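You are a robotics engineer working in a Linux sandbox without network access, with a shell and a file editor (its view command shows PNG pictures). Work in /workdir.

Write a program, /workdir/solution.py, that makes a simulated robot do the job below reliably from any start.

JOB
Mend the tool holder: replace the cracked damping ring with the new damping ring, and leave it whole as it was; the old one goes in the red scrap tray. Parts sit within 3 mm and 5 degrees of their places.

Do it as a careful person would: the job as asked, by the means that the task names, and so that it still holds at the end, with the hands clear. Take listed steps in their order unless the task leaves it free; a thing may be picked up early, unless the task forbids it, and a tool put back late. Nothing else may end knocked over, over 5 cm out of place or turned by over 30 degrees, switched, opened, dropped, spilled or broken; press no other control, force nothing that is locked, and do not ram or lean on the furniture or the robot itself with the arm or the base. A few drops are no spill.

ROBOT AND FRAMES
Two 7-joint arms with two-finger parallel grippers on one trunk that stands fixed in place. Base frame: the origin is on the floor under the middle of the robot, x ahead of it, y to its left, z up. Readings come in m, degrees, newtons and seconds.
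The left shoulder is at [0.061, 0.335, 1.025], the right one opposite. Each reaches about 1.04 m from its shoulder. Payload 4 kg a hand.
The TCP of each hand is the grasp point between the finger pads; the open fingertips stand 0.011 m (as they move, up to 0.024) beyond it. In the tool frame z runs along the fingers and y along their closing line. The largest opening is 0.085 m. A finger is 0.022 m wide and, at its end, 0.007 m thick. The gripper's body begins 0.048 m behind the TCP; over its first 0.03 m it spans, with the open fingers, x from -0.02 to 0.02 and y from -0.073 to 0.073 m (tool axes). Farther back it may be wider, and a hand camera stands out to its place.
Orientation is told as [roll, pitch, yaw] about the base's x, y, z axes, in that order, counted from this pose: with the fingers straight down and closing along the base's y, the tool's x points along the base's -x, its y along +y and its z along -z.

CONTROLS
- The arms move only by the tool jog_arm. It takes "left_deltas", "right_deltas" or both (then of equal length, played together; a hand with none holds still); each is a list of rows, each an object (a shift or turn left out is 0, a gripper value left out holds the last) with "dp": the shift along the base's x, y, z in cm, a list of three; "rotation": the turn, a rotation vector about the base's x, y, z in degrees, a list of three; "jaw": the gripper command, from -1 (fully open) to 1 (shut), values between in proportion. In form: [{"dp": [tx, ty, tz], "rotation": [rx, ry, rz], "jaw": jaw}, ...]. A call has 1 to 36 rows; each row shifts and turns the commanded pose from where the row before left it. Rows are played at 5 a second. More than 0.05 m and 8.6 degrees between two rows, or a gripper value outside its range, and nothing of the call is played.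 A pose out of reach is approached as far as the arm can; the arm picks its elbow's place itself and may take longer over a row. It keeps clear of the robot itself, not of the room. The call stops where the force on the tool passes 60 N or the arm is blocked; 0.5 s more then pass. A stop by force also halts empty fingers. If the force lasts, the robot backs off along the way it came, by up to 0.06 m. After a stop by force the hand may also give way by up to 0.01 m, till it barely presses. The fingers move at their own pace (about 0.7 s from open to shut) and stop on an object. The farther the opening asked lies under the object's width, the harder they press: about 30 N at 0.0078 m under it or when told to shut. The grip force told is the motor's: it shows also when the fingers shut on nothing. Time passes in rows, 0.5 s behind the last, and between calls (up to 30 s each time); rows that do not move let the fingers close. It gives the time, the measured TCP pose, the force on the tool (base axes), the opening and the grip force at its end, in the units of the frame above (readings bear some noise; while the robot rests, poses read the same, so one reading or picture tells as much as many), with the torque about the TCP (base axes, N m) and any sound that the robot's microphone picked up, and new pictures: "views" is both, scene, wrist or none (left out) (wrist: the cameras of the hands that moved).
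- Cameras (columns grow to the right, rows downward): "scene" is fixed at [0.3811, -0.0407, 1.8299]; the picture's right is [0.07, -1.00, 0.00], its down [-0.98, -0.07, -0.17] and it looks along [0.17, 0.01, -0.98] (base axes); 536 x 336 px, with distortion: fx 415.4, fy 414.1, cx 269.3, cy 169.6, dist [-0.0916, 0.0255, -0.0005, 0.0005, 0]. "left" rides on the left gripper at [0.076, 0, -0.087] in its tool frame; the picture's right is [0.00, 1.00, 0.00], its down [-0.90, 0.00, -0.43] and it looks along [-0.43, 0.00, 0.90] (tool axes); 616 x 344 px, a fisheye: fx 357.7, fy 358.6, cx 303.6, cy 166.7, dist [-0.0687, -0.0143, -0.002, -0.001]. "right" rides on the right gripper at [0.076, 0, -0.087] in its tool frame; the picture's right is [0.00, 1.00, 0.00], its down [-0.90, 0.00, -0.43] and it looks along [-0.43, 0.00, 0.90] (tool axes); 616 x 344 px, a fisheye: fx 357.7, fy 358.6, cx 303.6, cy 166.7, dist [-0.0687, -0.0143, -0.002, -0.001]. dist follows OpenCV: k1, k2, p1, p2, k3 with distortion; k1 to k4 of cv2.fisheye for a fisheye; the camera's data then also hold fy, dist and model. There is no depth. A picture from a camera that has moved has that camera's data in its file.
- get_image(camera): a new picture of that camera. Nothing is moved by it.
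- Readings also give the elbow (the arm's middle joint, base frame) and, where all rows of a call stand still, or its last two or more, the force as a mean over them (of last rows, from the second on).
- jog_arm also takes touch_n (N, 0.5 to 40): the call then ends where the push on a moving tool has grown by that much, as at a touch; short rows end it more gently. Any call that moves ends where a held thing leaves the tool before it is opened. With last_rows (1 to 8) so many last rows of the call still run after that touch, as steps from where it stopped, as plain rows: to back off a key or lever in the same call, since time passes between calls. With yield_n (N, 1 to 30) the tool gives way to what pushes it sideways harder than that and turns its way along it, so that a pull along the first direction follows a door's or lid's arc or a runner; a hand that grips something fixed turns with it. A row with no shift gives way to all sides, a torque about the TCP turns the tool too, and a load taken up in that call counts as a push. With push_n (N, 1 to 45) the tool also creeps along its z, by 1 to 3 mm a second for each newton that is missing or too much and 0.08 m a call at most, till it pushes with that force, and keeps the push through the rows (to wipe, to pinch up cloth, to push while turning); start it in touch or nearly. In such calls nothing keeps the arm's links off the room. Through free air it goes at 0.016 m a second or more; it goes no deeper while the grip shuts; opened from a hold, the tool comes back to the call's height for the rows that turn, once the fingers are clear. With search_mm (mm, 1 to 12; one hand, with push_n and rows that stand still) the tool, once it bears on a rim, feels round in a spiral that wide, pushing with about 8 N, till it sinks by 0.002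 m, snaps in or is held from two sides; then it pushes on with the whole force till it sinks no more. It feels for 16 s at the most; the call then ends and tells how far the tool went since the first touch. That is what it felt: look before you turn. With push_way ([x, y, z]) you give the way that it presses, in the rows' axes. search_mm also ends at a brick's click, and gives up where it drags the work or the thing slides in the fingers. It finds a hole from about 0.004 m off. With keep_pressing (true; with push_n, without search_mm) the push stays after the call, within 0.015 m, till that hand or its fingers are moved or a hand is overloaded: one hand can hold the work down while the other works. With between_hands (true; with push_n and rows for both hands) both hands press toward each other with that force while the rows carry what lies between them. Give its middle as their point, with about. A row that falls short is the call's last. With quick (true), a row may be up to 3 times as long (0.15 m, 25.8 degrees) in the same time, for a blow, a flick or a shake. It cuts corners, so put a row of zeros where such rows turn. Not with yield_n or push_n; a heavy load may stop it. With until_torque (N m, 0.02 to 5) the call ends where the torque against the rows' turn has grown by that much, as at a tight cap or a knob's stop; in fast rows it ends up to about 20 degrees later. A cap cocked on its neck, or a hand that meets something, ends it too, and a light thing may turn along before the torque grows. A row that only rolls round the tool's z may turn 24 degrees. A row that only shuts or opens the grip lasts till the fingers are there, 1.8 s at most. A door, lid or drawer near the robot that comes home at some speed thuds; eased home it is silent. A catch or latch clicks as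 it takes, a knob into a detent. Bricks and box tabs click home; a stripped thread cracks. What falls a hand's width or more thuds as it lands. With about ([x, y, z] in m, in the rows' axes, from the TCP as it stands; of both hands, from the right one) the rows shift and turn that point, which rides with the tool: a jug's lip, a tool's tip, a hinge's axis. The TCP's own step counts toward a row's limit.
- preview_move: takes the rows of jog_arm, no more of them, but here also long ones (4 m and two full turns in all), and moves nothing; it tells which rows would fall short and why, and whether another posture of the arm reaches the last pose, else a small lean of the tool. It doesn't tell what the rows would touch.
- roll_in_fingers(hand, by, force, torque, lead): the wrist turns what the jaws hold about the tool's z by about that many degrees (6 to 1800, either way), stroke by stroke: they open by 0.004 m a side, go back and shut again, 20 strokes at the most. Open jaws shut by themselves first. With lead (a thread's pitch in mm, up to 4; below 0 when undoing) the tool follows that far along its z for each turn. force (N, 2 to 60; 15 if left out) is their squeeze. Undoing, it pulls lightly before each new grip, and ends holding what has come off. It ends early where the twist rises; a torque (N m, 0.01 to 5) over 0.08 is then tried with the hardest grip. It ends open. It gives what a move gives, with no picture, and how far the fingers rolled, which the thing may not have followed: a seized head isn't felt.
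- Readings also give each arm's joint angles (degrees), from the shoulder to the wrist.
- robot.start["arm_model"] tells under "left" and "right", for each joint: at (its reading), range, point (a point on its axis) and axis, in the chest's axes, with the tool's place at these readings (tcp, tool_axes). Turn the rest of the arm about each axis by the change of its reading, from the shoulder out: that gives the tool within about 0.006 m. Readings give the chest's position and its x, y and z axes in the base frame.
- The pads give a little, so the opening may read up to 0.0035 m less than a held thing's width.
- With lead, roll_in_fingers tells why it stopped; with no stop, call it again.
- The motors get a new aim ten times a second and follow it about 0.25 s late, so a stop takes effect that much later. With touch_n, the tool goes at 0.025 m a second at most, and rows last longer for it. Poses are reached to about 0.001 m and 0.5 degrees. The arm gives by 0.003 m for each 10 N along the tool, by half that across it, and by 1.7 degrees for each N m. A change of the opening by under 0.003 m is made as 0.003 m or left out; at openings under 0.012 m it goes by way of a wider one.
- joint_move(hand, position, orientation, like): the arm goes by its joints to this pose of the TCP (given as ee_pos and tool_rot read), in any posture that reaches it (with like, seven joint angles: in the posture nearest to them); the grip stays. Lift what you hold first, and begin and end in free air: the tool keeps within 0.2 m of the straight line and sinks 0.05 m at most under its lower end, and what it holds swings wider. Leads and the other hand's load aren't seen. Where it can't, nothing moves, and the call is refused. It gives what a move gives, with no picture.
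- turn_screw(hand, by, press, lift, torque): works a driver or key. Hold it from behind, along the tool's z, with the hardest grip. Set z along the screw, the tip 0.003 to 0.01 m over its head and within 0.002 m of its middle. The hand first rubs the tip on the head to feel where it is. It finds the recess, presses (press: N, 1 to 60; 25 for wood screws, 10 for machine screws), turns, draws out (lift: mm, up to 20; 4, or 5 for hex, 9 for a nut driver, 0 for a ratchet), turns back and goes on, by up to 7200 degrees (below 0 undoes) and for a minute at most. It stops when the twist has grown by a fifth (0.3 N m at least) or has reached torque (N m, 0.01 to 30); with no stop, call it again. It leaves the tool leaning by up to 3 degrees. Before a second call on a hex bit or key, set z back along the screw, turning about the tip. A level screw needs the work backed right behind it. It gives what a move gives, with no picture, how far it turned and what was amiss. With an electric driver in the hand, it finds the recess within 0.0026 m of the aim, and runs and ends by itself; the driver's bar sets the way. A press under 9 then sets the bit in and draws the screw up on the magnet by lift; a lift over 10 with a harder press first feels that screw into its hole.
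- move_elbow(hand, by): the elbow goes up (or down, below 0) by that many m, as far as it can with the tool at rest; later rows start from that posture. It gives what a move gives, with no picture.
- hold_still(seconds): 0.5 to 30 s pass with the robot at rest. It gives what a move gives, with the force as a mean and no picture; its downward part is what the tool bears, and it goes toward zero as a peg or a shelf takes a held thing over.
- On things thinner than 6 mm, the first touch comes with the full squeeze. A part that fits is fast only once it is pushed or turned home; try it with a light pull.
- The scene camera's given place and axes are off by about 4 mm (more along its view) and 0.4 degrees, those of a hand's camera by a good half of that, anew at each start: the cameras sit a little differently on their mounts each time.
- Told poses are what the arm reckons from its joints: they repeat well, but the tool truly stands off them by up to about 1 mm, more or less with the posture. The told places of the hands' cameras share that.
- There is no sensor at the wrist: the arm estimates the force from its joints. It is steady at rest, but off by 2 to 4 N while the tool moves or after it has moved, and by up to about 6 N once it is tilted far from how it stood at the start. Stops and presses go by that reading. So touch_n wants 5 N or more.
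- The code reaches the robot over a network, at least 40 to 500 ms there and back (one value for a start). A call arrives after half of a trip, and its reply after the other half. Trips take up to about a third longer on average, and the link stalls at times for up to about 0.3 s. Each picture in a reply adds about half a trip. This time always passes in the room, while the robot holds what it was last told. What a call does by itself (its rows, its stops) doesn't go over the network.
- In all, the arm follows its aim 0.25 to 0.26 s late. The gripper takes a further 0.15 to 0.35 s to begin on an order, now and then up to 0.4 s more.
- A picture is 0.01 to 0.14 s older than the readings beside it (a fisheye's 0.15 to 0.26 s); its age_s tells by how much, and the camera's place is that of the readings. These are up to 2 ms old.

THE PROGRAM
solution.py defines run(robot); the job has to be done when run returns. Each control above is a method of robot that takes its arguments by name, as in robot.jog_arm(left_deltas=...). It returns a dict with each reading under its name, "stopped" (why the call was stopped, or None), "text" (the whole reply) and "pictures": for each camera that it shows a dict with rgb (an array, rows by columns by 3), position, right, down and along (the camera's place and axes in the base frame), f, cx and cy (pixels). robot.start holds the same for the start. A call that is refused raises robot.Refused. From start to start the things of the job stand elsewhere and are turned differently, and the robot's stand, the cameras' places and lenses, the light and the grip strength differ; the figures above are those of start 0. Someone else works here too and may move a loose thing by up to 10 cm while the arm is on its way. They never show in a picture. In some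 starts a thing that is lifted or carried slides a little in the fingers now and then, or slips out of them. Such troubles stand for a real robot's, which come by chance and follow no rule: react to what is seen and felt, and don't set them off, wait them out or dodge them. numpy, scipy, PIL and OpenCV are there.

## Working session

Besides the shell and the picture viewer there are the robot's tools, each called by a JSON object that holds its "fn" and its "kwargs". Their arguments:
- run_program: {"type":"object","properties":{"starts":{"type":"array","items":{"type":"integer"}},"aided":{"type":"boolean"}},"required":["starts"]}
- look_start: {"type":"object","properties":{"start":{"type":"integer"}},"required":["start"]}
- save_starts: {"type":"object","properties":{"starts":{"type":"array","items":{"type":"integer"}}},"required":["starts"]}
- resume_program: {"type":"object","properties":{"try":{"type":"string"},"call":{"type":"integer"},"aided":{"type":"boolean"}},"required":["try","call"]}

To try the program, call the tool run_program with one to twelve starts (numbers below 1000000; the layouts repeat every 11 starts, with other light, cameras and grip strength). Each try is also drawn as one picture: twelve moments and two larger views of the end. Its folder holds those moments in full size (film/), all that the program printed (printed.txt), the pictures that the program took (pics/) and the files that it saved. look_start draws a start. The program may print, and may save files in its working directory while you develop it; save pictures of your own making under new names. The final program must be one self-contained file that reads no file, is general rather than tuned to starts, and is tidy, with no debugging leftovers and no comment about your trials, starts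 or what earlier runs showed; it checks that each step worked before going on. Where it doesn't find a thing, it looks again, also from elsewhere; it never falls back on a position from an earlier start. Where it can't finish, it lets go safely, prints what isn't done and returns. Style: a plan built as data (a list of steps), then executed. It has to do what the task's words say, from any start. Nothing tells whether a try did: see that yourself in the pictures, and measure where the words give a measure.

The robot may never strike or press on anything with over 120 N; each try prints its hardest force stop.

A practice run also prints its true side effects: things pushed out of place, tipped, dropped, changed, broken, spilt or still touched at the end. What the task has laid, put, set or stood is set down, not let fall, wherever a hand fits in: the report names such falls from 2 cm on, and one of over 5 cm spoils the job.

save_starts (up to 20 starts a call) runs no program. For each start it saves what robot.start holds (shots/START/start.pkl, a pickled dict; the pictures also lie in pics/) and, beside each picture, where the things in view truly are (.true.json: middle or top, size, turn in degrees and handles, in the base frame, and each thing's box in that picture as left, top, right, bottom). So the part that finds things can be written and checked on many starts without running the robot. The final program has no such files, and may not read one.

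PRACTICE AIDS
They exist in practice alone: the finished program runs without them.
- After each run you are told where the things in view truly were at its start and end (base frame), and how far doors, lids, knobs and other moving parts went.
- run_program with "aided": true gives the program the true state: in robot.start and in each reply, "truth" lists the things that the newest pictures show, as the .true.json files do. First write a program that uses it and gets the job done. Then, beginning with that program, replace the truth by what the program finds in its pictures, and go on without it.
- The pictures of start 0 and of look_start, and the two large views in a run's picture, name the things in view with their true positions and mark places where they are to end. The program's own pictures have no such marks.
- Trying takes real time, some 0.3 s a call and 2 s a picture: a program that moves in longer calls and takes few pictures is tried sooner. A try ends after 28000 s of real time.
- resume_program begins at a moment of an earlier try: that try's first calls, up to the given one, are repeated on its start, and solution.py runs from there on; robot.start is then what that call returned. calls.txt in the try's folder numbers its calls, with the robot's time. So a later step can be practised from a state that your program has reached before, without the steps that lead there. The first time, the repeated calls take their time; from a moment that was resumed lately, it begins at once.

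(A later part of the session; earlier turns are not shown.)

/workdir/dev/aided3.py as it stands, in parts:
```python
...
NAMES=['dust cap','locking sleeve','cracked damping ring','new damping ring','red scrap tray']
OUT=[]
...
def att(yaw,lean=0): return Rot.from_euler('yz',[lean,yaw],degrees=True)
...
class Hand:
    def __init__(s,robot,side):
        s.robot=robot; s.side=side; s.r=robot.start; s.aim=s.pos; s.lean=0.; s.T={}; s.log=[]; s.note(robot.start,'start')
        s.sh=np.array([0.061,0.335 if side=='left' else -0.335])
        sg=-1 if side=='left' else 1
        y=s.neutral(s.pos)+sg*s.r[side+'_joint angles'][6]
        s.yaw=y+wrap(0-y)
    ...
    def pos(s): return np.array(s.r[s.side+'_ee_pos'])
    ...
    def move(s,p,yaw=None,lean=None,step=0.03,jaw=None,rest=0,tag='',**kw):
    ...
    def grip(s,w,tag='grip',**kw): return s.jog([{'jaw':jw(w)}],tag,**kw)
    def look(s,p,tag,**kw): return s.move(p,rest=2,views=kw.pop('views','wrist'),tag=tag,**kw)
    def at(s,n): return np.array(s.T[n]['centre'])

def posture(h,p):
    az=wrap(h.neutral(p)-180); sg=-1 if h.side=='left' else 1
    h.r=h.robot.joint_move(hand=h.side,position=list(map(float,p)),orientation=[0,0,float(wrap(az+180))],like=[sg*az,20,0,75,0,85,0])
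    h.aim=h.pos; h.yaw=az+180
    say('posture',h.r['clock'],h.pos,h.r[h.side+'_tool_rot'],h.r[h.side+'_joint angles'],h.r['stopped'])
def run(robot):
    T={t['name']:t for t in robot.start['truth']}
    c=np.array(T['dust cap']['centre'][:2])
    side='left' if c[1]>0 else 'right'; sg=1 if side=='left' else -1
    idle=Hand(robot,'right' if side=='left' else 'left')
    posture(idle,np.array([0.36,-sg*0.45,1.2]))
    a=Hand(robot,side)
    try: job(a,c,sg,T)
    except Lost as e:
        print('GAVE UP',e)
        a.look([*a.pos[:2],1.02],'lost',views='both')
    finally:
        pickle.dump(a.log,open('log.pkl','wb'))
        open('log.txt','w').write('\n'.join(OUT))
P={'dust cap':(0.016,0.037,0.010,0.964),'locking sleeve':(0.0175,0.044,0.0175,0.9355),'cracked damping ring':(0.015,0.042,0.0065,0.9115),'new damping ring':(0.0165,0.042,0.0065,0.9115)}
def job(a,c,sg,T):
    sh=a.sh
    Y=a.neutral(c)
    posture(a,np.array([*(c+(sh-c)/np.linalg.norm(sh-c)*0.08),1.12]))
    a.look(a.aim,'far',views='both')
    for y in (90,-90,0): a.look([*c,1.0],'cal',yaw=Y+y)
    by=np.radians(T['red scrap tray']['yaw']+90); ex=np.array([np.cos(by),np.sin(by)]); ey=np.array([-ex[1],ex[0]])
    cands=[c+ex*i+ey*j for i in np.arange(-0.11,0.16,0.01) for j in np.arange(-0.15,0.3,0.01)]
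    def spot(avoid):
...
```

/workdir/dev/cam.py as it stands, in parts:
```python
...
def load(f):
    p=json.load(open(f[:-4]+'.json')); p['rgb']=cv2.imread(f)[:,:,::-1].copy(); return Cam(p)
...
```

{"fn": "run_program", "kwargs": {"starts": [2,3,5,6,7,9,11,12], "aided": true}}

```text
start 2: the program crashed; ended at 124 s after 56 calls; force stops 0; side effects: none; picture: runs/008_start2/film.png
truly, at the start (base frame, m): new damping ring middle [0.545, -0.438, 0.857], turned -149.0 degrees; locking sleeve middle [0.431, -0.445, 0.936], turned -135.0 degrees; dust cap middle [0.431, -0.445, 0.964], turned -135.0 degrees; cracked damping ring middle [0.431, -0.445, 0.912], turned -135.0 degrees; scrap tray top [0.484, -0.307, 0.854], turned -135.0 degrees; face gear middle [0.279, -0.647, 0.857], turned -135.0 degrees; press ram middle [0.509, -0.82, 1.042], slid to 0.0 (shut 0.0, open 0.032); red scrap tray middle [0.484, -0.307, 0.861], turned -135.0 degrees; ball bearing started in its seat middle [0.336, -0.76, 0.872], slid to 0.0 (shut 0.0, open 0.006); motor end shield middle [0.336, -0.76, 0.86], turned -135.0 degrees; press lever middle [0.522, -0.903, 1.176], turned to -0.0 degrees (shut 0.0, open 140.0)
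truly, at the end (base frame, m): new damping ring middle [0.545, -0.438, 0.857], turned -149.0 degrees; locking sleeve middle [0.495, -0.523, 0.868], turned -143.0 degrees; dust cap middle [0.36, -0.374, 0.86], turned -15.0 degrees; cracked damping ring middle [0.431, -0.449, 0.965], turned -139.0 degrees; scrap tray top [0.484, -0.307, 0.854], turned -135.0 degrees; red scrap tray middle [0.484, -0.307, 0.861], turned -135.0 degrees; face gear middle [0.279, -0.647, 0.857], turned -135.0 degrees; ball bearing started in its seat middle [0.336, -0.76, 0.872], slid to 0.0 (shut 0.0, open 0.006); motor end shield middle [0.336, -0.76, 0.86], turned -135.0 degrees; press ram middle [0.509, -0.82, 1.042], slid to 0.0 (shut 0.0, open 0.032)
truly, parts that move: press ram slides from 0 (shut) to 32 (open) mm: 0 at the start, 0 to 0 on the way, 0 at the end; ball bearing started in its seat slides from 0 (shut) to 6 (open) mm: 0 at the start, 0 to 0 on the way, 0 at the end; press lever turns from 0 (shut) to 140 (open) degrees: -0 at the start, -0 to -0 on the way, -0 at the end
press0 [ 0.4314 -0.4453  0.9981] [-4.7, 1.0, 21.3] []
LOST locking sleeve held t 82.0 tcp [ 0.4312 -0.445   1.0104] now [0.431, -0.445, 0.936] 0 -143.0
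LOST cracked damping ring held t 119.3 tcp [ 0.4312 -0.4454  0.9984] now [0.431, -0.449, 0.965] 29 -139.0
Traceback (most recent call last):
  File "solution.py", line 65, in run
    try: job(a,c,sg,T)
         ~~~^^^^^^^^^^
  File "solution.py", line 141, in job
    retry('cracked damping ring',lambda:down('cracked damping ring',a.at('red scrap tray')[:2],0.854))
    ~~~~~^^^^^^^^^^^^^^^^^^^^^^^^^^^^^^^^^^^^^^^^^^^^^^^^^^^^^^^^^^^^^^^^^^^^^^^^^^^^^^^^^^^^^^^^^^^^^
  File "solution.py", line 133, in retry
    try: pick(n); return f()
         ~~~~^^^
  File "solution.py", line 104, in pick
    if a.T[n]['tilt']>10 and a.T[n]['tilt']<170: raise RuntimeError('tilted')
                                                 ^^^^^^^^^^^^^^^^^^^^^^^^^^^^
RuntimeError: tilted

start 3: the program crashed; ended at 125 s after 56 calls; force stops 0; side effects: none; picture: runs/008_start3/film.png
truly, at the start (base frame, m): new damping ring middle [0.562, 0.015, 0.857], turned 50.0 degrees; locking sleeve middle [0.62, 0.14, 0.936], turned -90.0 degrees; dust cap middle [0.62, 0.14, 0.964], turned -90.0 degrees; scrap tray top [0.56, 0.275, 0.854], turned -90.0 degrees; red scrap tray middle [0.56, 0.275, 0.861], turned -90.0 degrees; face gear middle [0.655, -0.11, 0.857], turned -90.0 degrees; grease brush middle [0.495, -0.32, 0.858], turned -90.0 degrees; scorched armature middle [0.57, -0.3, 0.871], turned -90.0 degrees; new armature middle [0.645, -0.3, 0.871], turned -90.0 degrees
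truly, at the end (base frame, m): new damping ring middle [0.562, 0.015, 0.857], turned 50.0 degrees; locking sleeve middle [0.52, 0.129, 0.868], turned 150.0 degrees; dust cap middle [0.68, 0.22, 0.86], turned -90.0 degrees; cracked damping ring middle [0.619, 0.139, 0.954], turned -94.0 degrees; scrap tray top [0.56, 0.275, 0.854], turned -90.0 degrees; red scrap tray middle [0.56, 0.275, 0.861], turned -90.0 degrees; face gear middle [0.655, -0.11, 0.857], turned -90.0 degrees; ball bearing started in its seat middle [0.775, -0.15, 0.872], slid to 0.0 (shut 0.0, open 0.006); motor end shield middle [0.775, -0.15, 0.86], turned -90.0 degrees; press ram middle [0.94, -0.07, 1.042], slid to 0.0 (shut 0.0, open 0.032); grease brush middle [0.495, -0.32, 0.858], turned -90.0 degrees; scorched armature middle [0.57, -0.3, 0.871], turned -90.0 degrees
truly, parts that move: ball bearing started in its seat slides from 0 (shut) to 6 (open) mm: 0 at the start, 0 to 0 on the way, 0 at the end; press ram slides from 0 (shut) to 32 (open) mm: 0 at the start, 0 to 0 on the way, 0 at the end
press0 [0.6199 0.1402 0.9984] [-2.2, 0.2, 20.0] []
LOST cracked damping ring held t 104.6 tcp [0.6198 0.1398 0.9972] now [0.62, 0.14, 0.912] 0 -90.0
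LOST cracked damping ring held t 120.2 tcp [0.62   0.1397 0.9979] now [0.619, 0.139, 0.954] 13 -94.0
Traceback (most recent call last):
  File "solution.py", line 65, in run
    try: job(a,c,sg,T)
         ~~~^^^^^^^^^^
  File "solution.py", line 141, in job
    retry('cracked damping ring',lambda:down('cracked damping ring',a.at('red scrap tray')[:2],0.854))
    ~~~~~^^^^^^^^^^^^^^^^^^^^^^^^^^^^^^^^^^^^^^^^^^^^^^^^^^^^^^^^^^^^^^^^^^^^^^^^^^^^^^^^^^^^^^^^^^^^^
  File "solution.py", line 133, in retry
    try: pick(n); return f()
         ~~~~^^^
  File "solution.py", line 104, in pick
    if a.T[n]['tilt']>10 and a.T[n]['tilt']<170: raise RuntimeError('tilted')
                                                 ^^^^^^^^^^^^^^^^^^^^^^^^^^^^
RuntimeError: tilted

start 5: the program ran to its end; ended at 207 s after 109 calls; force stops 0; side effects: none; picture: runs/008_start5/film.png
truly, at the start (base frame, m): new damping ring middle [0.555, -0.215, 0.857], turned -128.0 degrees; locking sleeve middle [0.62, -0.06, 0.936], turned -90.0 degrees; dust cap middle [0.62, -0.06, 0.964], turned -90.0 degrees; scrap tray top [0.56, 0.075, 0.854], turned -90.0 degrees; red scrap tray middle [0.56, 0.075, 0.861], turned -90.0 degrees; face gear middle [0.655, -0.31, 0.857], turned -90.0 degrees; grease brush middle [0.495, -0.52, 0.858], turned -90.0 degrees; scorched armature middle [0.57, -0.5, 0.871], turned -90.0 degrees; new armature middle [0.645, -0.5, 0.871], turned -90.0 degrees
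truly, at the end (base frame, m): new damping ring middle [0.62, -0.06, 0.912], turned 7.0 degrees; locking sleeve middle [0.62, -0.06, 0.936], turned -90.0 degrees; dust cap middle [0.62, -0.06, 0.964], turned -89.0 degrees; cracked damping ring middle [0.56, 0.075, 0.861], turned -91.0 degrees; scrap tray top [0.56, 0.075, 0.854], turned -90.0 degrees; grease brush middle [0.495, -0.52, 0.858], turned -90.0 degrees; scorched armature middle [0.57, -0.5, 0.871], turned -90.0 degrees; face gear middle [0.655, -0.31, 0.857], turned -90.0 degrees; new armature middle [0.645, -0.5, 0.871], turned -90.0 degrees
truly, parts that move: ball bearing started in its seat slides from 0 (shut) to 6 (open) mm: 0 at the start, 0 to 0 on the way, 0 at the end; press ram slides from 0 (shut) to 32 (open) mm: 0 at the start, 0 to 0 on the way, 0 at the end; fuse test key slides from 0 (shut) to 2 (open) mm: -0 at the start, -0 to -0 on the way, -0 at the end
press0 [ 0.6201 -0.0602  0.998 ] [-0.9, -1.9, 20.5] []
LOST cracked damping ring held t 92.5 tcp [ 0.6198 -0.0599  0.9982] now [0.62, -0.06, 0.912] 0 -90.0
slid cracked damping ring held [  0.   0. -20.] 0 -91.0
slid cracked damping ring over [  0.   0. -20.] 0 -91.0
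slid cracked damping ring low [ -0.   1. -20.] 0 -91.0
MOVED new damping ring [ 0.555 -0.215  0.857] [ 0.504 -0.162  0.857] 117.1
MOVED new damping ring [ 0.504 -0.162  0.857] [ 0.493 -0.151  0.857] 123.5
press1 [ 0.6206 -0.0598  0.9981] [-2.9, -1.4, 19.9] ['snap']

start 6: the program crashed; ended at 127 s after 57 calls; force stops 0; side effects: none; picture: runs/008_start6/film.png
truly, at the start (base frame, m): new damping ring middle [0.658, 0.04, 0.857], turned 140.0 degrees; locking sleeve middle [0.67, 0.14, 0.936], turned -90.0 degrees; dust cap middle [0.67, 0.14, 0.964], turned -90.0 degrees; cracked damping ring middle [0.67, 0.14, 0.912], turned -90.0 degrees; scrap tray top [0.61, 0.275, 0.854], turned -90.0 degrees; red scrap tray middle [0.61, 0.275, 0.861], turned -90.0 degrees; grease brush middle [0.545, -0.32, 0.858], turned -90.0 degrees; scorched armature middle [0.62, -0.3, 0.871], turned -90.0 degrees; face gear middle [0.705, -0.11, 0.857], turned -90.0 degrees
truly, at the end (base frame, m): new damping ring middle [0.658, 0.04, 0.857], turned 140.0 degrees; locking sleeve middle [0.721, 0.232, 0.868], turned -90.0 degrees; dust cap middle [0.569, 0.131, 0.86], turned 164.0 degrees; cracked damping ring middle [0.67, 0.148, 0.965], turned -80.0 degrees; scrap tray top [0.61, 0.275, 0.854], turned -90.0 degrees; red scrap tray middle [0.61, 0.275, 0.861], turned -90.0 degrees; face gear middle [0.705, -0.11, 0.857], turned -90.0 degrees; ball bearing started in its seat middle [0.825, -0.15, 0.872], slid to 0.0 (shut 0.0, open 0.006); motor end shield middle [0.825, -0.15, 0.86], turned -90.0 degrees; press ram middle [0.99, -0.07, 1.042], slid to 0.0 (shut 0.0, open 0.032); grease brush middle [0.545, -0.32, 0.858], turned -90.0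 degrees; scorched armature middle [0.62, -0.3, 0.871], turned -90.0 degrees
truly, parts that move: ball bearing started in its seat slides from 0 (shut) to 6 (open) mm: 0 at the start, 0 to 0 on the way, 0 at the end; press ram slides from 0 (shut) to 32 (open) mm: 0 at the start, 0 to 0 on the way, 0 at the end
press0 [0.6703 0.1407 0.9975] [-3.1, -0.7, 19.9] []
LOST dust cap over t 59.8 tcp [0.5751 0.1304 1.0015] now [0.586, 0.133, 0.86] 0 164.0
LOST cracked damping ring held t 122.6 tcp [0.6704 0.1404 0.9982] now [0.67, 0.148, 0.965] 44 -80.0
Traceback (most recent call last):
  File "solution.py", line 65, in run
    try: job(a,c,sg,T)
         ~~~^^^^^^^^^^
  File "solution.py", line 141, in job
    retry('cracked damping ring',lambda:down('cracked damping ring',a.at('red scrap tray')[:2],0.854))
    ~~~~~^^^^^^^^^^^^^^^^^^^^^^^^^^^^^^^^^^^^^^^^^^^^^^^^^^^^^^^^^^^^^^^^^^^^^^^^^^^^^^^^^^^^^^^^^^^^^
  File "solution.py", line 133, in retry
    try: pick(n); return f()
         ~~~~^^^
  File "solution.py", line 104, in pick
    if a.T[n]['tilt']>10 and a.T[n]['tilt']<170: raise RuntimeError('tilted')
                                                 ^^^^^^^^^^^^^^^^^^^^^^^^^^^^
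RuntimeError: tilted

start 7: the program ran to its end; ended at 214 s after 113 calls; force stops 0; side effects: none; picture: runs/008_start7/film.png
truly, at the start (base frame, m): new damping ring middle [0.589, -0.018, 0.857], turned 131.0 degrees; locking sleeve middle [0.62, 0.09, 0.936], turned -90.0 degrees; dust cap middle [0.62, 0.09, 0.964], turned -90.0 degrees; cracked damping ring middle [0.62, 0.09, 0.912], turned -90.0 degrees; scrap tray top [0.56, 0.225, 0.854], turned -90.0 degrees; face gear middle [0.655, -0.16, 0.857], turned -90.0 degrees; scorched armature middle [0.57, -0.35, 0.871], turned -90.0 degrees; grease brush middle [0.495, -0.37, 0.858], turned -90.0 degrees; new armature middle [0.645, -0.35, 0.871], turned -90.0 degrees; ball bearing started in its seat middle [0.775, -0.2, 0.872], slid to 0.0 (shut 0.0, open 0.006); motor end shield middle [0.775, -0.2, 0.86], turned -90.0 degrees; red scrap tray middle [0.56, 0.225, 0.861], turned -90.0 degrees
truly, at the end (base frame, m): new damping ring middle [0.62, 0.09, 0.911], turned -59.0 degrees; locking sleeve middle [0.62, 0.09, 0.936], turned -91.0 degrees; dust cap middle [0.62, 0.09, 0.964], turned -93.0 degrees; cracked damping ring middle [0.56, 0.225, 0.861], turned -90.0 degrees; scrap tray top [0.56, 0.225, 0.854], turned -90.0 degrees; grease brush middle [0.495, -0.37, 0.858], turned -90.0 degrees; red scrap tray middle [0.56, 0.225, 0.861], turned -90.0 degrees; scorched armature middle [0.57, -0.35, 0.871], turned -90.0 degrees; new armature middle [0.645, -0.35, 0.871], turned -90.0 degrees
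truly, parts that move: ball bearing started in its seat slides from 0 (shut) to 6 (open) mm: 0 at the start, 0 to 0 on the way, 0 at the end; press ram slides from 0 (shut) to 32 (open) mm: 0 at the start, 0 to 0 on the way, 0 at the end; armature tester switch turns from -9 (shut) to 9 (open) degrees: -9 at the start, -9 to -9 on the way, -9 at the end
press0 [0.6202 0.0913 0.9979] [-3.5, 4.2, 19.8] []
slid cracked damping ring held [  0.  -0. -19.] 1 -90.0
slid cracked damping ring over [  0.   0. -19.] 1 -90.0
slid cracked damping ring low [  0.   1. -18.] 1 -90.0
MOVED new damping ring [ 0.589 -0.018  0.857] [ 0.608 -0.087  0.857] 106.5
MOVED new damping ring [ 0.608 -0.087  0.857] [ 0.609 -0.092  0.857] 111.1
LOST new damping ring above t 128.7 tcp [0.6151 0.0464 0.9833] now [0.615, 0.045, 0.963] 7 126.0
MOVED new damping ring [0.615 0.045 0.963] [ 0.616 -0.001  0.856] 134.0
slid new damping ring held [ -1.  -4. -18.] 180 -120.0
slid new damping ring above [  4.  -3. -18.] 180 -51.0
slid locking sleeve held [ -1.   1. -20.] 0 150.0
slid locking sleeve above [  0.  -1. -20.] 0 -90.0
press1 [0.6224 0.0937 0.9978] [-5.0, 5.9, 18.6] ['snap']

start 9: the program ran to its end; ended at 212 s after 111 calls; force stops 0; side effects: none; picture: runs/008_start9/film.png
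truly, at the start (base frame, m): new damping ring middle [0.611, -0.006, 0.857], turned -88.0 degrees; locking sleeve middle [0.62, 0.09, 0.936], turned -90.0 degrees; dust cap middle [0.62, 0.09, 0.964], turned -90.0 degrees; cracked damping ring middle [0.62, 0.09, 0.912], turned -90.0 degrees; scrap tray top [0.56, 0.225, 0.854], turned -90.0 degrees; red scrap tray middle [0.56, 0.225, 0.861], turned -90.0 degrees; face gear middle [0.655, -0.16, 0.857], turned -90.0 degrees; scorched armature middle [0.57, -0.35, 0.871], turned -90.0 degrees; grease brush middle [0.495, -0.37, 0.858], turned -90.0 degrees; new armature middle [0.645, -0.35, 0.871], turned -90.0 degrees; ball bearing started in its seat middle [0.775, -0.2, 0.872], slid to 0.0 (shut 0.0, open 0.006); motor end shield middle [0.775, -0.2, 0.86], turned -90.0 degrees
truly, at the end (base frame, m): new damping ring middle [0.62, 0.09, 0.912], turned -15.0 degrees; locking sleeve middle [0.621, 0.09, 0.936], turned -90.0 degrees; dust cap middle [0.62, 0.09, 0.964], turned -169.0 degrees; cracked damping ring middle [0.56, 0.226, 0.861], turned -89.0 degrees; scrap tray top [0.56, 0.225, 0.854], turned -90.0 degrees; grease brush middle [0.495, -0.37, 0.858], turned -90.0 degrees; red scrap tray middle [0.56, 0.225, 0.861], turned -90.0 degrees; scorched armature middle [0.57, -0.35, 0.871], turned -90.0 degrees; new armature middle [0.645, -0.35, 0.871], turned -90.0 degrees
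truly, parts that move: ball bearing started in its seat slides from 0 (shut) to 6 (open) mm: 0 at the start, 0 to 0 on the way, 0 at the end; press ram slides from 0 (shut) to 32 (open) mm: 0 at the start, 0 to 0 on the way, 0 at the end
press0 [0.6203 0.091  0.9984] [-2.1, 0.2, 19.3] []
LOST cracked damping ring held t 93.9 tcp [0.6198 0.0893 0.9982] now [0.62, 0.09, 0.912] 0 -89.0
slid cracked damping ring held [  0.   0. -21.] 2 -89.0
slid cracked damping ring over [  0.  -0. -20.] 2 -89.0
slid cracked damping ring low [  0.   0. -21.] 2 -89.0
LOST dust cap held t 175.3 tcp [0.6803 0.17   0.9692] now [0.681, 0.169, 0.86] 0 -93.0
slid dust cap held [ -0.  -1. -21.] 0 -93.0
slid dust cap above [ -0.   1. -21.] 0 -169.0
press1 [0.6205 0.0905 0.9984] [-2.1, 1.2, 20.1] ['snap']

start 11: the program ran to its end; ended at 186 s after 95 calls; force stops 0; side effects: none; picture: runs/008_start11/film.png
truly, at the start (base frame, m): new damping ring middle [0.699, -0.165, 0.857], turned 135.0 degrees; locking sleeve middle [0.62, -0.06, 0.936], turned -90.0 degrees; dust cap middle [0.62, -0.06, 0.964], turned -90.0 degrees; cracked damping ring middle [0.62, -0.06, 0.912], turned -90.0 degrees; scrap tray top [0.56, 0.075, 0.854], turned -90.0 degrees; red scrap tray middle [0.56, 0.075, 0.861], turned -90.0 degrees; face gear middle [0.655, -0.31, 0.857], turned -90.0 degrees; scorched armature middle [0.57, -0.5, 0.871], turned -90.0 degrees
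truly, at the end (base frame, m): new damping ring middle [0.62, -0.06, 0.912], turned 133.0 degrees; locking sleeve middle [0.62, -0.06, 0.936], turned -90.0 degrees; dust cap middle [0.62, -0.06, 0.964], turned -89.0 degrees; cracked damping ring middle [0.56, 0.075, 0.861], turned -91.0 degrees; scrap tray top [0.56, 0.075, 0.854], turned -90.0 degrees; grease brush middle [0.495, -0.52, 0.858], turned -90.0 degrees; scorched armature middle [0.57, -0.5, 0.871], turned -90.0 degrees; face gear middle [0.655, -0.31, 0.857], turned -90.0 degrees; new armature middle [0.645, -0.5, 0.871], turned -90.0 degrees
truly, parts that move: ball bearing started in its seat slides from 0 (shut) to 6 (open) mm: 0 at the start, 0 to 0 on the way, 0 at the end; press ram slides from 0 (shut) to 32 (open) mm: 0 at the start, 0 to 0 on the way, 0 at the end; fuse test key slides from 0 (shut) to 2 (open) mm: -0 at the start, -0 to -0 on the way, -0 at the end; armature tester switch turns from -9 (shut) to 9 (open) degrees: -9 at the start, -9 to -9 on the way, -9 at the end
press0 [ 0.6204 -0.0606  0.9983] [-1.8, -0.3, 19.9] []
slid cracked damping ring held [  0.   0. -18.] 1 -90.0
slid cracked damping ring over [  0.  -1. -18.] 1 -90.0
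slid cracked damping ring low [ -0.  -0. -19.] 1 -90.0
slid new damping ring above [  1.  -0. -19.] 0 135.0
press1 [ 0.6205 -0.0598  0.9981] [-0.8, -1.2, 19.8] ['snap']

start 12: the program ran to its end; ended at 190 s after 95 calls; force stops 0; side effects: none; picture: runs/008_start12/film.png
truly, at the start (base frame, m): new damping ring middle [0.607, 0.001, 0.857], turned -71.0 degrees; locking sleeve middle [0.52, -0.01, 0.936], turned -90.0 degrees; dust cap middle [0.52, -0.01, 0.964], turned -90.0 degrees; cracked damping ring middle [0.52, -0.01, 0.912], turned -90.0 degrees; scrap tray top [0.46, 0.125, 0.854], turned -90.0 degrees; face gear middle [0.555, -0.26, 0.857], turned -90.0 degrees; red scrap tray middle [0.46, 0.125, 0.861], turned -90.0 degrees; scorched armature middle [0.47, -0.45, 0.871], turned -90.0 degrees; ball bearing started in its seat middle [0.675, -0.3, 0.872], slid to 0.0 (shut 0.0, open 0.006); motor end shield middle [0.675, -0.3, 0.86], turned -90.0 degrees; new armature middle [0.545, -0.45, 0.871], turned -90.0 degrees; grease brush middle [0.395, -0.47, 0.858], turned -90.0 degrees; press ram middle [0.84, -0.22, 1.042], slid to 0.0 (shut 0.0, open 0.032)
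truly, at the end (base frame, m): new damping ring middle [0.52, -0.01, 0.912], turned -44.0 degrees; locking sleeve middle [0.52, -0.01, 0.936], turned -89.0 degrees; dust cap middle [0.52, -0.01, 0.964], turned -88.0 degrees; cracked damping ring middle [0.461, 0.125, 0.861], turned -89.0 degrees; scrap tray top [0.46, 0.125, 0.854], turned -90.0 degrees; scorched armature middle [0.47, -0.45, 0.871], turned -90.0 degrees; grease brush middle [0.395, -0.47, 0.858], turned -90.0 degrees; new armature middle [0.545, -0.45, 0.871], turned -90.0 degrees; face gear middle [0.555, -0.26, 0.857], turned -90.0 degrees; ball bearing started in its seat middle [0.675, -0.3, 0.872], slid to 0.0 (shut 0.0, open 0.006); motor end shield middle [0.675, -0.3, 0.86], turned -90.0 degrees; fuse test key middle [0.671, -0.506, 0.88], slid to -0.0 (shut 0.0, open 0.002)
truly, parts that move: ball bearing started in its seat slides from 0 (shut) to 6 (open) mm: 0 at the start, 0 to 0 on the way, 0 at the end; press ram slides from 0 (shut) to 32 (open) mm: 0 at the start, 0 to 0 on the way, 0 at the end; fuse test key slides from 0 (shut) to 2 (open) mm: -0 at the start, -0 to -0 on the way, -0 at the end; press lever turns from 0 (shut) to 140 (open) degrees: -0 at the start, -0 to -0 on the way, -0 at the end
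press0 [ 0.5206 -0.0098  0.9982] [-3.5, -1.7, 19.8] []
slid cracked damping ring held [  1.  -1. -19.] 1 -89.0
slid cracked damping ring over [  1.   0. -19.] 1 -89.0
slid cracked damping ring low [  1.   0. -19.] 1 -89.0
press1 [ 0.5196 -0.01    0.9981] [-3.8, -2.7, 20.6] ['snap']
```

```bash
cd /workdir; f(){ sed -E 's/\[-?[0-9.]+, -?[0-9.]+, -?[0-9.]+\] j7 -?[0-9.]+//; s/stopped in row/row/' | cut -c1-150; }; for s in 2 3 5 6 9 12; do echo "--- $s"; grep -m1 -A6 'find cracke' runs/008_start$s/log.txt | tail -5 | f; done; echo --- 2 sleeve; grep -m1 -A7 'find lockin' runs/008_start2/log.txt | tail -6| f; echo --- 6 cap;  grep -m1 -A7 'held dust' runs/008_start6/log.txt | f; echo --- 7; grep -m1 -A7 'held new' runs/008_start7/log.txt | f; echo --- 9; grep -B4 -A3 't=175.3' runs/008_start9/log.txt | f
```

```text
--- 2
grip           t=112.7 [0.4313, -0.4454, 0.928]  F [-0.86, 1.05, 0.79] w 0.0477 gf 32.4   
pull           t=114.5 [0.4317, -0.4453, 0.9401]  F [-0.6, 1.9, -1.1] w 0.0477 gf 32.8   
       cracked damping ring [0.431, -0.446, 0.924] yaw -135.0 tilt 1 rel [ -1.  -1. -16.]
held cracke    t=116.7 [0.4311, -0.4455, 0.9984]  F [-0.4, 0.97, -1.16] w 0.0416 gf 0.1 row 6 (right hand): the held thing left the tool; the comma  
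       cracked damping ring [0.431, -0.449, 0.966] yaw -140.0 tilt 29 rel [ -0.  -4. -32.]
--- 3
grip           t=98.0 [0.6202, 0.1397, 0.927]  F [0.63, -1.19, -0.67] w 0.0479 gf 23.3   
pull           t=99.7 [0.6196, 0.1397, 0.9389]  F [0.7, -0.8, -2.7] w 0.0479 gf 22.5   
       cracked damping ring [0.62, 0.14, 0.923] yaw -90.0 tilt 0 rel [  0.   0. -16.]
held cracke    t=102.0 [0.6198, 0.1397, 0.9975]  F [2.27, 0.31, -2.98] w 0.032 gf 0.0 row 6 (left hand): the held thing left the tool; the comman  
       cracked damping ring [0.621, 0.141, 0.956] yaw -90.0 tilt 10 rel [  1.   1. -42.]
--- 5
grip           t=86.5 [0.6199, -0.0599, 0.9276]  F [1.76, -0.51, 1.33] w 0.0479 gf 28.8   
pull           t=87.9 [0.6197, -0.0601, 0.9401]  F [0.3, -0.5, -0.1] w 0.0479 gf 28.6   
       cracked damping ring [0.62, -0.06, 0.924] yaw -90.0 tilt 1 rel [  0.   0. -16.]
held cracke    t=90.2 [0.6198, -0.0599, 0.9983]  F [1.43, -1.55, 2.22] w 0.0432 gf 0.1 row 6 (right hand): the held thing left the tool; the comma  
       cracked damping ring [0.62, -0.059, 0.957] yaw -90.0 tilt 6 rel [  0.   1. -41.]
--- 6
grip           t=115.9 [0.67, 0.1388, 0.9285]  F [0.6, -1.83, 2.46] w 0.0472 gf 16.2   
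pull           t=117.7 [0.67, 0.1389, 0.9375]  F [-0.8, -5.2, -4.3] w 0.0472 gf 16.5   
       cracked damping ring [0.67, 0.14, 0.921] yaw -90.0 tilt 1 rel [  0.   1. -16.]
held cracke    t=120.0 [0.6704, 0.1403, 0.9984]  F [0.78, -1.64, 0.87] w 0.0436 gf 0.2 row 6 (left hand): the held thing left the tool; the comman  
       cracked damping ring [0.67, 0.148, 0.965] yaw -79.0 tilt 43 rel [ -0.   8. -33.]
--- 9
grip           t=88.2 [0.6197, 0.0898, 0.9281]  F [0.05, -0.69, 1.14] w 0.0481 gf 39.7   
pull           t=89.6 [0.6194, 0.0899, 0.9397]  F [-0.3, -0.6, -2.5] w 0.0481 gf 39.1   
       cracked damping ring [0.62, 0.09, 0.923] yaw -90.0 tilt 1 rel [  1.   0. -17.]
held cracke    t=91.6 [0.6199, 0.0893, 0.9982]  F [-0.17, -1.04, -1.36] w 0.0451 gf 0.0 row 6 (left hand): the held thing left the tool; the comman  
       cracked damping ring [0.619, 0.089, 0.956] yaw -89.0 tilt 9 rel [ -1.  -0. -42.]
--- 12
grip           t=92.1 [0.5199, -0.0099, 0.9287]  F [-1.6, 2.56, 0.01] w 0.0473 gf 23.0   
pull           t=93.7 [0.52, -0.0098, 0.9402]  F [-1.8, 2.5, -1.7] w 0.0473 gf 22.7   
       cracked damping ring [0.52, -0.01, 0.923] yaw -90.0 tilt 0 rel [  0.  -0. -17.]
held cracke    t=95.5 [0.5203, -0.0101, 0.999]  F [0.89, 1.66, -0.74] w 0.0417 gf 3.1   
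       cracked damping ring [0.521, -0.011, 0.98] yaw -89.0 tilt 1 rel [  1.  -1. -19.]
--- 2 sleeve
grip           t=75.8 [0.4308, -0.4449, 0.9537]  F [0.1, 0.56, 1.33] w 0.0515 gf 42.0   
pull           t=77.6 [0.4306, -0.4451, 0.9653]  F [-0.2, 0.6, -1.8] w 0.0515 gf 41.8   
       locking sleeve [0.431, -0.445, 0.947] yaw -135.0 tilt 0 rel [  0.   0. -18.]
held lockin    t=79.4 [0.4312, -0.445, 1.0106]  F [-0.7, 0.59, -0.29] w 0.0413 gf 0.0 row 6 (right hand): the held thing left the tool; the comma  
       locking sleeve [0.431, -0.445, 0.936] yaw -143.0 tilt 0 rel [ -0.   0. -75.]
LEFT
--- 6 cap
held dust c    t=53.5 [0.6705, 0.1406, 1.0011]  F [-0.45, -1.65, 0.9] w 0.0408 gf 13.6   
       dust cap [0.671, 0.142, 0.985] yaw -90.0 tilt 0 rel [  1.   1. -16.]
over dust c    t=57.2 [0.5751, 0.1303, 1.0015]  F [0.8, -2.2, 0.4] w 0.0368 gf 0.2 row 15 (left hand): the held thing left the tool; the comma thud 
       dust cap [0.586, 0.133, 0.86] yaw 164.0 tilt 0 rel [  11.    3. -142.]
LEFT
after          t=59.8 [0.5751, 0.1304, 1.0015]  F [-0.35, -1.57, 0.0] w 0.0376 gf 0.0   
               t=61.7 [0.5751, 0.1304, 1.0]  F [0.0, -2.0, 0.6] w 0.0705 gf 0.1   
               t=62.9 [0.5855, 0.133, 0.9998]  F [0.4, 0.3, 1.0] w 0.0705 gf 0.0   
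--- 7
held new da    t=123.0 [0.6078, -0.0911, 0.9784]  F [-0.3, 2.5, -1.4] w 0.0432 gf 2.5   ['left hand out of reach, approached as far as the arm can: ro
       new damping ring [0.608, -0.091, 0.961] yaw 130.0 tilt 0 rel [  0.   0. -17.]
above new da   t=126.4 [0.6159, 0.0482, 0.9822]  F [15.94, -34.15, -3.08] w 0.0445 gf 0.1 row 9 (left hand): the arm was blocked (hand on something o 
       new damping ring [0.615, 0.045, 0.963] yaw 126.0 tilt 5 rel [ -1.  -3. -19.]
after          t=128.7 [0.6151, 0.0464, 0.9833]  F [0.78, -4.84, 1.08] w 0.0425 gf 0.6   
               t=130.1 [0.6165, 0.0516, 0.9994]  F [-0.7, 1.0, -0.4] w 0.07 gf 0.0   
       new damping ring [0.616, -0.001, 0.856] yaw -120.0 tilt 180 rel [  -1.  -53. -143.]
               t=132.8 [0.6161, 0.0481, 0.9999]  F [0.0, 2.2, -0.6] w 0.07 gf 0.1   
--- 9
LEFT
held dust c    t=173.1 [0.6803, 0.1701, 0.9687]  F [-0.3, -0.3, 0.8] w 0.0376 gf 0.0 row 6 (left hand): the held thing left the tool; the comman  
       dust cap [0.681, 0.169, 0.86] yaw -93.0 tilt 0 rel [   1.   -1. -109.]
LEFT
after          t=175.3 [0.6803, 0.17, 0.9692]  F [0.04, -0.39, 0.67] w 0.0376 gf 0.0   
               t=176.4 [0.6805, 0.17, 1.0001]  F [0.7, -1.1, 0.2] w 0.0703 gf 0.1   
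               t=179.0 [0.6811, 0.1689, 1.0001]  F [1.0, -0.4, -0.3] w 0.0703 gf 0.0   
find dust c    t=180.6 [0.6814, 0.1696, 0.9195]  F [0.36, -1.8, 0.6] w 0.0703 gf 0.0   
```

```bash
cd /workdir; grep -n 'find cracke' runs/008_start12/log.txt runs/008_start9/log.txt runs/008_start3/log.txt | cut -c1-90; grep -E ' (89|88|87|86|85|84|83|95|94|93)\.[0-9] s' runs/008_start12/calls.txt runs/008_start9/calls.txt runs/008_start3/calls.txt
python3 - <<'EOF'
src=open('dev/aided3.py').read()
head=src[:src.index('def posture')]
body='''
def run(robot):
    s=robot.start
    side='left' if s['left_ee_pos'][2]<s['right_ee_pos'][2] else 'right'
    a=Hand(robot,side); a.yaw=s[side+'_tool_rot'][2]
    n='cracked damping ring'
    a.look(a.aim,'x')
    c=a.at(n)[:2]
    try:
      for w,step in [(0.047,0.015),(0.046,0.015),(0.046,0.003),(0.045,0.015),(0.045,0.003),(0.0,0.015),(0.0,0.003),(0.03,0.015),(0.044,0.003),(0.042,0.003)]:
        a.move([*c,0.9245],step=0.015,jaw=0.07,rest=1)
        a.grip(w,views='wrist'); g0=(a.width,a.r[side+'_gripper_force'],np.round((a.at(n)-a.pos)*1000))
        a.look([*c,0.962],'on',step=0.015); g1=np.round((a.at(n)-a.pos)*1000)
        r=a.look([*c,0.998],'off',step=step)
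        print(w,step,g0,g1,'->',np.round((a.at(n)-a.pos)*1000),a.T[n]['tilt'],a.width,a.r[side+'_gripper_force'],(r['stopped'] or '')[:50])
        if w<0.04: a.grip(0.044)
        a.look([*c,0.935],'back',step=0.005,touch_n=10)
        a.grip(0.07)
        a.look([*c,0.96],'back')
        if a.at(n)[2]>0.915: print('stuck',a.T[n]); break
    finally: open('log.txt','w').write('\\n'.join(OUT))
'''
open('solution.py','w').write(head+body)
EOF
```

```text
runs/008_start12/log.txt:50:find cracke    t=87.6 [0.5209, -0.0103, 1.0009] [-0.2, -0.2, -
runs/008_start9/log.txt:50:find cracke    t=83.8 [0.6198, 0.09, 1.0011] [0.0, 0.0, 156.1] 
runs/008_start9/log.txt:62:find cracke    t=97.3 [0.6197, 0.0902, 0.9999] [-0.1, 0.2, 156.
runs/008_start3/log.txt:50:find cracke    t=93.2 [0.6194, 0.1392, 0.9997] [0.1, 0.0, 160.6
runs/008_start3/log.txt:62:find cracke    t=108.8 [0.6199, 0.1398, 0.9998] [0.1, 0.1, 160.
runs/008_start3/log.txt:74:find cracke    t=124.5 [0.6188, 0.139, 0.9998] [0.1, 0.3, 160.7
runs/008_start12/calls.txt:39 86.4 s jog_arm
runs/008_start12/calls.txt:40 87.6 s jog_arm
runs/008_start12/calls.txt:43 93.7 s jog_arm
runs/008_start12/calls.txt:44 95.5 s jog_arm
runs/008_start9/calls.txt:40 83.8 s jog_arm
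runs/008_start9/calls.txt:41 86.2 s jog_arm
runs/008_start9/calls.txt:42 88.2 s jog_arm
runs/008_start9/calls.txt:43 89.6 s jog_arm
runs/008_start9/calls.txt:45 93.9 s jog_arm
runs/008_start9/calls.txt:46 95.3 s jog_arm
runs/008_start3/calls.txt:35 83.4 s jog_arm
runs/008_start3/calls.txt:36 84.8 s jog_arm
runs/008_start3/calls.txt:37 86.5 s jog_arm
runs/008_start3/calls.txt:38 88.0 s jog_arm
runs/008_start3/calls.txt:40 93.2 s jog_arm
```

{"fn": "resume_program", "kwargs": {"try": "008_start12", "call": 40, "aided": true}}

```text
start 12: the program ran to its end; ended at 173 s after 44 calls; force stops 0; side effects: holder ring worn is still touched; picture: runs/009_start12/film.png
truly, at the start (base frame, m): new damping ring middle [0.607, 0.001, 0.857], turned -71.0 degrees; locking sleeve middle [0.52, -0.01, 0.936], turned -90.0 degrees; dust cap middle [0.52, -0.01, 0.964], turned -90.0 degrees; cracked damping ring middle [0.52, -0.01, 0.912], turned -90.0 degrees; scrap tray top [0.46, 0.125, 0.854], turned -90.0 degrees; face gear middle [0.555, -0.26, 0.857], turned -90.0 degrees; red scrap tray middle [0.46, 0.125, 0.861], turned -90.0 degrees; scorched armature middle [0.47, -0.45, 0.871], turned -90.0 degrees; ball bearing started in its seat middle [0.675, -0.3, 0.872], slid to 0.0 (shut 0.0, open 0.006); motor end shield middle [0.675, -0.3, 0.86], turned -90.0 degrees; new armature middle [0.545, -0.45, 0.871], turned -90.0 degrees; grease brush middle [0.395, -0.47, 0.858], turned -90.0 degrees; press ram middle [0.84, -0.22, 1.042], slid to 0.0 (shut 0.0, open 0.032)
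truly, at the end (base frame, m): new damping ring middle [0.607, 0.001, 0.857], turned -71.0 degrees; locking sleeve middle [0.421, -0.021, 0.868], turned 31.0 degrees; dust cap middle [0.53, -0.111, 0.86], turned -90.0 degrees; cracked damping ring middle [0.536, -0.032, 0.928], turned -156.0 degrees; scrap tray top [0.46, 0.125, 0.854], turned -90.0 degrees; red scrap tray middle [0.46, 0.125, 0.861], turned -90.0 degrees; face gear middle [0.555, -0.26, 0.857], turned -90.0 degrees; ball bearing started in its seat middle [0.675, -0.3, 0.872], slid to 0.0 (shut 0.0, open 0.006); motor end shield middle [0.675, -0.3, 0.86], turned -90.0 degrees; press ram middle [0.84, -0.22, 1.042], slid to 0.0 (shut 0.0, open 0.032)
truly, parts that move: ball bearing started in its seat slides from 0 (shut) to 6 (open) mm: 0 at the start, 0 to 0 on the way, 0 at the end; press ram slides from 0 (shut) to 32 (open) mm: 0 at the start, 0 to 0 on the way, 0 at the end; fuse test key slides from 0 (shut) to 2 (open) mm: -0 at the start, -0 to -0 on the way, -0 at the end; press lever turns from 0 (shut) to 140 (open) degrees: -0 at the start, -0 to -0 on the way, -0 at the end
0.047 0.015 (0.0476, 0.2, array([  0.,   0., -13.])) [  0.   0. -50.] -> [  1.   0. -87.] 0 0.0476 0.1 
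0.046 0.015 (0.0476, 5.2, array([  1.,  -0., -14.])) [  1.   0. -15.] -> [  0.  -1. -19.] 5 0.0461 0.9 
0.046 0.003 (0.0473, 4.0, array([  0.,  -0., -14.])) [  1.   0. -15.] -> [  1.   0. -18.] 1 0.0464 2.0 
0.045 0.015 (0.0473, 7.9, array([  1.,   0., -15.])) [  1.  -0. -15.] -> [  1.  -1. -18.] 1 0.0452 1.7 stopped in row 5 (right hand): the held thing left
0.045 0.003 (0.0467, 7.2, array([  0.,   0., -13.])) [  1.   1. -15.] -> [  1.   0. -20.] 1 0.0456 2.4 
0.0 0.015 (0.0476, 38.9, array([  0.,   0., -15.])) [  1.   0. -15.] -> [  1.  -0. -19.] 0 0.0272 34.5 
stuck {'name': 'cracked damping ring', 'centre': [0.536, -0.032, 0.928], 'size': [0.048, 0.048, 0.013], 'yaw': -156.0, 'tilt': 98, 'foot_top_z': [0.894, 0.962]}
```

{"fn": "resume_program", "kwargs": {"try": "008_start9", "call": 40, "aided": true}}

```text
start 9: the program ran to its end; ended at 166 s after 44 calls; force stops 0; side effects: none; picture: runs/010_start9/film.png
truly, at the start (base frame, m): new damping ring middle [0.611, -0.006, 0.857], turned -88.0 degrees; locking sleeve middle [0.62, 0.09, 0.936], turned -90.0 degrees; dust cap middle [0.62, 0.09, 0.964], turned -90.0 degrees; cracked damping ring middle [0.62, 0.09, 0.912], turned -90.0 degrees; scrap tray top [0.56, 0.225, 0.854], turned -90.0 degrees; red scrap tray middle [0.56, 0.225, 0.861], turned -90.0 degrees; face gear middle [0.655, -0.16, 0.857], turned -90.0 degrees; scorched armature middle [0.57, -0.35, 0.871], turned -90.0 degrees; grease brush middle [0.495, -0.37, 0.858], turned -90.0 degrees; new armature middle [0.645, -0.35, 0.871], turned -90.0 degrees; ball bearing started in its seat middle [0.775, -0.2, 0.872], slid to 0.0 (shut 0.0, open 0.006); motor end shield middle [0.775, -0.2, 0.86], turned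 -90.0 degrees
truly, at the end (base frame, m): new damping ring middle [0.611, -0.006, 0.857], turned -88.0 degrees; locking sleeve middle [0.519, 0.079, 0.868], turned 150.0 degrees; dust cap middle [0.68, 0.17, 0.86], turned -90.0 degrees; cracked damping ring middle [0.622, 0.094, 0.966], turned -75.0 degrees; scrap tray top [0.56, 0.225, 0.854], turned -90.0 degrees; red scrap tray middle [0.56, 0.225, 0.861], turned -90.0 degrees; face gear middle [0.655, -0.16, 0.857], turned -90.0 degrees; ball bearing started in its seat middle [0.775, -0.2, 0.872], slid to 0.0 (shut 0.0, open 0.006); motor end shield middle [0.775, -0.2, 0.86], turned -90.0 degrees; grease brush middle [0.495, -0.37, 0.858], turned -90.0 degrees; scorched armature middle [0.57, -0.35, 0.871], turned -90.0 degrees; new armature middle [0.645, -0.35, 0.871], turned -90.0 degrees
truly, parts that move: ball bearing started in its seat slides from 0 (shut) to 6 (open) mm: 0 at the start, 0 to 0 on the way, 0 at the end
0.047 0.015 (0.0481, 3.0, array([  0.,   0., -13.])) [  0.   1. -13.] -> [  0.   0. -15.] 1 0.0473 1.5 
0.046 0.015 (0.0481, 6.7, array([  1.,   0., -13.])) [  1.   0. -14.] -> [  1.   1. -16.] 3 0.046 1.5 
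0.046 0.003 (0.0481, 10.9, array([  0.,   1., -14.])) [  0.   1. -15.] -> [  0.   0. -18.] 1 0.0437 2.1 
0.045 0.015 (0.0481, 15.2, array([  1.,   0., -15.])) [  0.   0. -15.] -> [  1.  -0. -18.] 2 0.0441 1.7 
0.045 0.003 (0.0481, 15.0, array([  0.,   0., -16.])) [  0.   0. -15.] -> [  1.   0. -18.] 2 0.0441 1.3 
0.0 0.015 (0.0477, 40.1, array([  0.,   0., -17.])) [  0.   0. -17.] -> [  0.  -0. -21.] 0 0.0283 37.1 
stuck {'name': 'cracked damping ring', 'centre': [0.622, 0.094, 0.966], 'size': [0.048, 0.048, 0.013], 'yaw': -75.0, 'tilt': 31, 'foot_top_z': [0.943, 0.988]}
```

{"fn": "resume_program", "kwargs": {"try": "008_start3", "call": 40, "aided": true}}

```text
start 3: the program ran to its end; ended at 187 s after 44 calls; force stops 0; side effects: none; picture: runs/011_start3/film.png
truly, at the start (base frame, m): new damping ring middle [0.562, 0.015, 0.857], turned 50.0 degrees; locking sleeve middle [0.62, 0.14, 0.936], turned -90.0 degrees; dust cap middle [0.62, 0.14, 0.964], turned -90.0 degrees; scrap tray top [0.56, 0.275, 0.854], turned -90.0 degrees; red scrap tray middle [0.56, 0.275, 0.861], turned -90.0 degrees; face gear middle [0.655, -0.11, 0.857], turned -90.0 degrees; grease brush middle [0.495, -0.32, 0.858], turned -90.0 degrees; scorched armature middle [0.57, -0.3, 0.871], turned -90.0 degrees; new armature middle [0.645, -0.3, 0.871], turned -90.0 degrees
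truly, at the end (base frame, m): new damping ring middle [0.562, 0.015, 0.857], turned 50.0 degrees; locking sleeve middle [0.52, 0.129, 0.868], turned 150.0 degrees; dust cap middle [0.68, 0.22, 0.86], turned -90.0 degrees; cracked damping ring middle [0.621, 0.144, 0.965], turned -93.0 degrees; scrap tray top [0.56, 0.275, 0.854], turned -90.0 degrees; red scrap tray middle [0.56, 0.275, 0.861], turned -90.0 degrees; face gear middle [0.655, -0.11, 0.857], turned -90.0 degrees; ball bearing started in its seat middle [0.775, -0.15, 0.872], slid to 0.0 (shut 0.0, open 0.006); motor end shield middle [0.775, -0.15, 0.86], turned -90.0 degrees; grease brush middle [0.495, -0.32, 0.858], turned -90.0 degrees; press ram middle [0.94, -0.07, 1.042], slid to 0.0 (shut 0.0, open 0.032); scorched armature middle [0.57, -0.3, 0.871], turned -90.0 degrees; new armature middle [0.645, -0.3, 0.871], turned -90.0 degrees
truly, parts that move: ball bearing started in its seat slides from 0 (shut) to 6 (open) mm: 0 at the start, 0 to 0 on the way, 0 at the end; press ram slides from 0 (shut) to 32 (open) mm: 0 at the start, 0 to 0 on the way, 0 at the end
0.047 0.015 (0.0479, 2.5, array([ -0.,  -0., -12.])) [ -0.  -0. -13.] -> [ -0.   0. -15.] 0 0.0473 1.2 
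0.046 0.015 (0.0479, 6.2, array([ -0.,   0., -13.])) [ -0.  -0. -13.] -> [ -1.   0. -17.] 1 0.0459 0.8 
0.046 0.003 (0.0479, 7.5, array([ -0.,   0., -14.])) [ -0.   0. -13.] -> [  0.   0. -15.] 4 0.0456 0.9 
0.045 0.015 (0.0476, 7.2, array([ -1.,   0., -15.])) [ -1.   0. -15.] -> [ -1.   1. -18.] 3 0.0456 1.8 
0.045 0.003 (0.0473, 7.4, array([ -0.,  -0., -15.])) [ -1.   0. -16.] -> [  0.  -0. -21.] 0 0.0452 1.1 
0.0 0.015 (0.0473, 38.7, array([ -0.,   0., -17.])) [  0.   0. -17.] -> [ -1.  -0. -22.] 0 0.0275 34.9 
stuck {'name': 'cracked damping ring', 'centre': [0.621, 0.144, 0.965], 'size': [0.048, 0.048, 0.013], 'yaw': -93.0, 'tilt': 30, 'foot_top_z': [0.945, 0.986]}
```

```bash
cd /workdir; grep -E '^(above|find dust)' runs/008_start12/log.txt | cut -c1-100; for t in $(grep -E '^(above|find dust)' runs/008_start12/log.txt | sed -E 's/.*t=([0-9.]+).*/\1/'); do grep " $t s" runs/008_start12/calls.txt; done
python3 - <<'EOF'
import pickle,numpy as np
for s in (2,5,7,9,11,12):
    L=pickle.load(open(f'runs/008_start{s}/log.pkl','rb'))
    J=np.array([e['r'][e['side']+'_joint angles'] for e in L[1:]])
    h=L[1]['side']; sh=np.array([0.061,0.335 if h=='left' else -0.335]); sg=-1 if h=='left' else 1
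    tw=[((e['r'][h+'_tool_rot'][2]-np.degrees(np.arctan2(*(np.array(e['r'][h+'_ee_pos'][:2])-sh)[::-1])))%360-180) for e in L[1:]]
    d=J[:,6]-sg*np.array(tw)
    print(s,h,J.min(0),J.max(0),'j7-twist',d.min().round(),d.max().round())
src=open('dev/aided3.py').read()
head=src[:src.index('def posture')]
body='''
def run(robot):
    s=robot.start
    a=Hand(robot,'right'); a.yaw=s['right_tool_rot'][2]
    a.look(a.aim,'x')
    c=np.array([0.52,-0.01])
    n=min(NAMES[:4],key=lambda n:np.linalg.norm(a.at(n)-a.pos) if n in a.T else 9)
    half={'d':0.01,'l':0.0175,'n':0.0065}[n[0]]
    R=att(a.yaw)
    def go(p,**k):
        a.move(p,**k); a.aim=a.pos if np.linalg.norm(a.pos-p)>0.0012 else a.aim; a.move(p,rest=2,views='wrist')
    try:
      for w in ([None,0.0] if n[0]=='d' else [None]):
       if w is not None: a.grip(w)
       for dx,dy in [(0,0),(1,0),(0,1),(-2,0),(0,-2),(3,0),(0,3)]:
        go([*c,0.978+half+0.018],step=0.01)
        rel=a.at(n)-a.pos
        if np.linalg.norm(rel)>0.035: print('lost'); return
        q=c-rel[:2]+R.apply([dx/1000,dy/1000,0])[:2]; off=-rel[2]
        go([*q,0.976+half+off],step=0.005); w0=a.width; e=a.at(n)[:2]-c
        r=a.move([*q,(0.9555 if n[0]=='d' else 0.945)+half+off],step=0.003,touch_n=8,views='wrist')
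        print(n[:4],(dx,dy),'true off',np.round(R.inv().apply([*e,0])[:2]*1000),'w',w0,a.width,'bottom',round(a.pos[2]-off-half,4),'rel',np.round((a.at(n)-a.pos)*1000),a.T[n]['tilt'],r['right_ft_force'],(r['stopped'] or '')[32:55])
    finally: open('log.txt','w').write('\\n'.join(OUT))
'''
open('solution.py','w').write(head+body)
EOF
```

```text
find dust c    t=44.2 [0.5203, -0.0102, 1.0005] [0.0, 0.0, -144.9] j7 2.5 F [-0.12, -0.46, -0.33] w 
above new da   t=118.9 [0.521, -0.0094, 0.9999] [-0.2, 0.0, -144.6] j7 2.5 F [0.96, -0.01, -1.12] w 
above lockin   t=146.4 [0.5207, -0.0093, 1.0119] [-0.2, 0.0, -144.5] j7 2.0 F [-0.41, 0.62, -0.93] w
find dust c    t=158.5 [0.5308, -0.1108, 0.9204] [-0.2, -0.1, -145.0] j7 12.4 F [0.68, 0.63, -1.18] 
above dust c   t=168.6 [0.5204, -0.0091, 1.0017] [-0.2, -0.1, -145.0] j7 2.1 F [-0.09, -0.14, -0.07]
16 44.2 s jog_arm
57 118.9 s jog_arm
69 146.4 s jog_arm
76 158.5 s jog_arm
81 168.6 s jog_arm
2 right [-20.   -0.6  -6.   82.1  -6.4  42.1 -82.2] [  1.9  30.7  24.5 124.9   2.1  87.2 111.1] j7-twist -1.0 8.0
5 right [ 15.5  -4.2 -14.7  35.4 -25.7  55.7 -98.7] [ 50.   53.4  43.2  97.6   9.2 100.1 111.9] j7-twist -7.0 24.0
7 left [ 10.8  -4.5 -15.8   2.1 -23.2  58.7 -77.2] [ 40.3  67.9  33.3  91.6   8.5 109.2 112.2] j7-twist -6.0 12.0
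9 left [  8.3  -3.6 -18.1  33.1 -22.8  57.9 -77.6] [ 35.3  54.7  32.5  90.9  11.6  98.6 109.6] j7-twist -9.0 12.0
11 right [ 17.   -4.2 -13.7  24.6 -23.8  58.1 -78.4] [ 44.1  57.2  32.5  91.2   9.4 100.4 111.5] j7-twist -7.0 12.0
12 right [ 11.   -3.5 -24.7  36.2 -16.4  55.2 -78.3] [ 50.4  53.6  26.8  93.7  15.9  93.5 105.2] j7-twist -13.0 12.0
```

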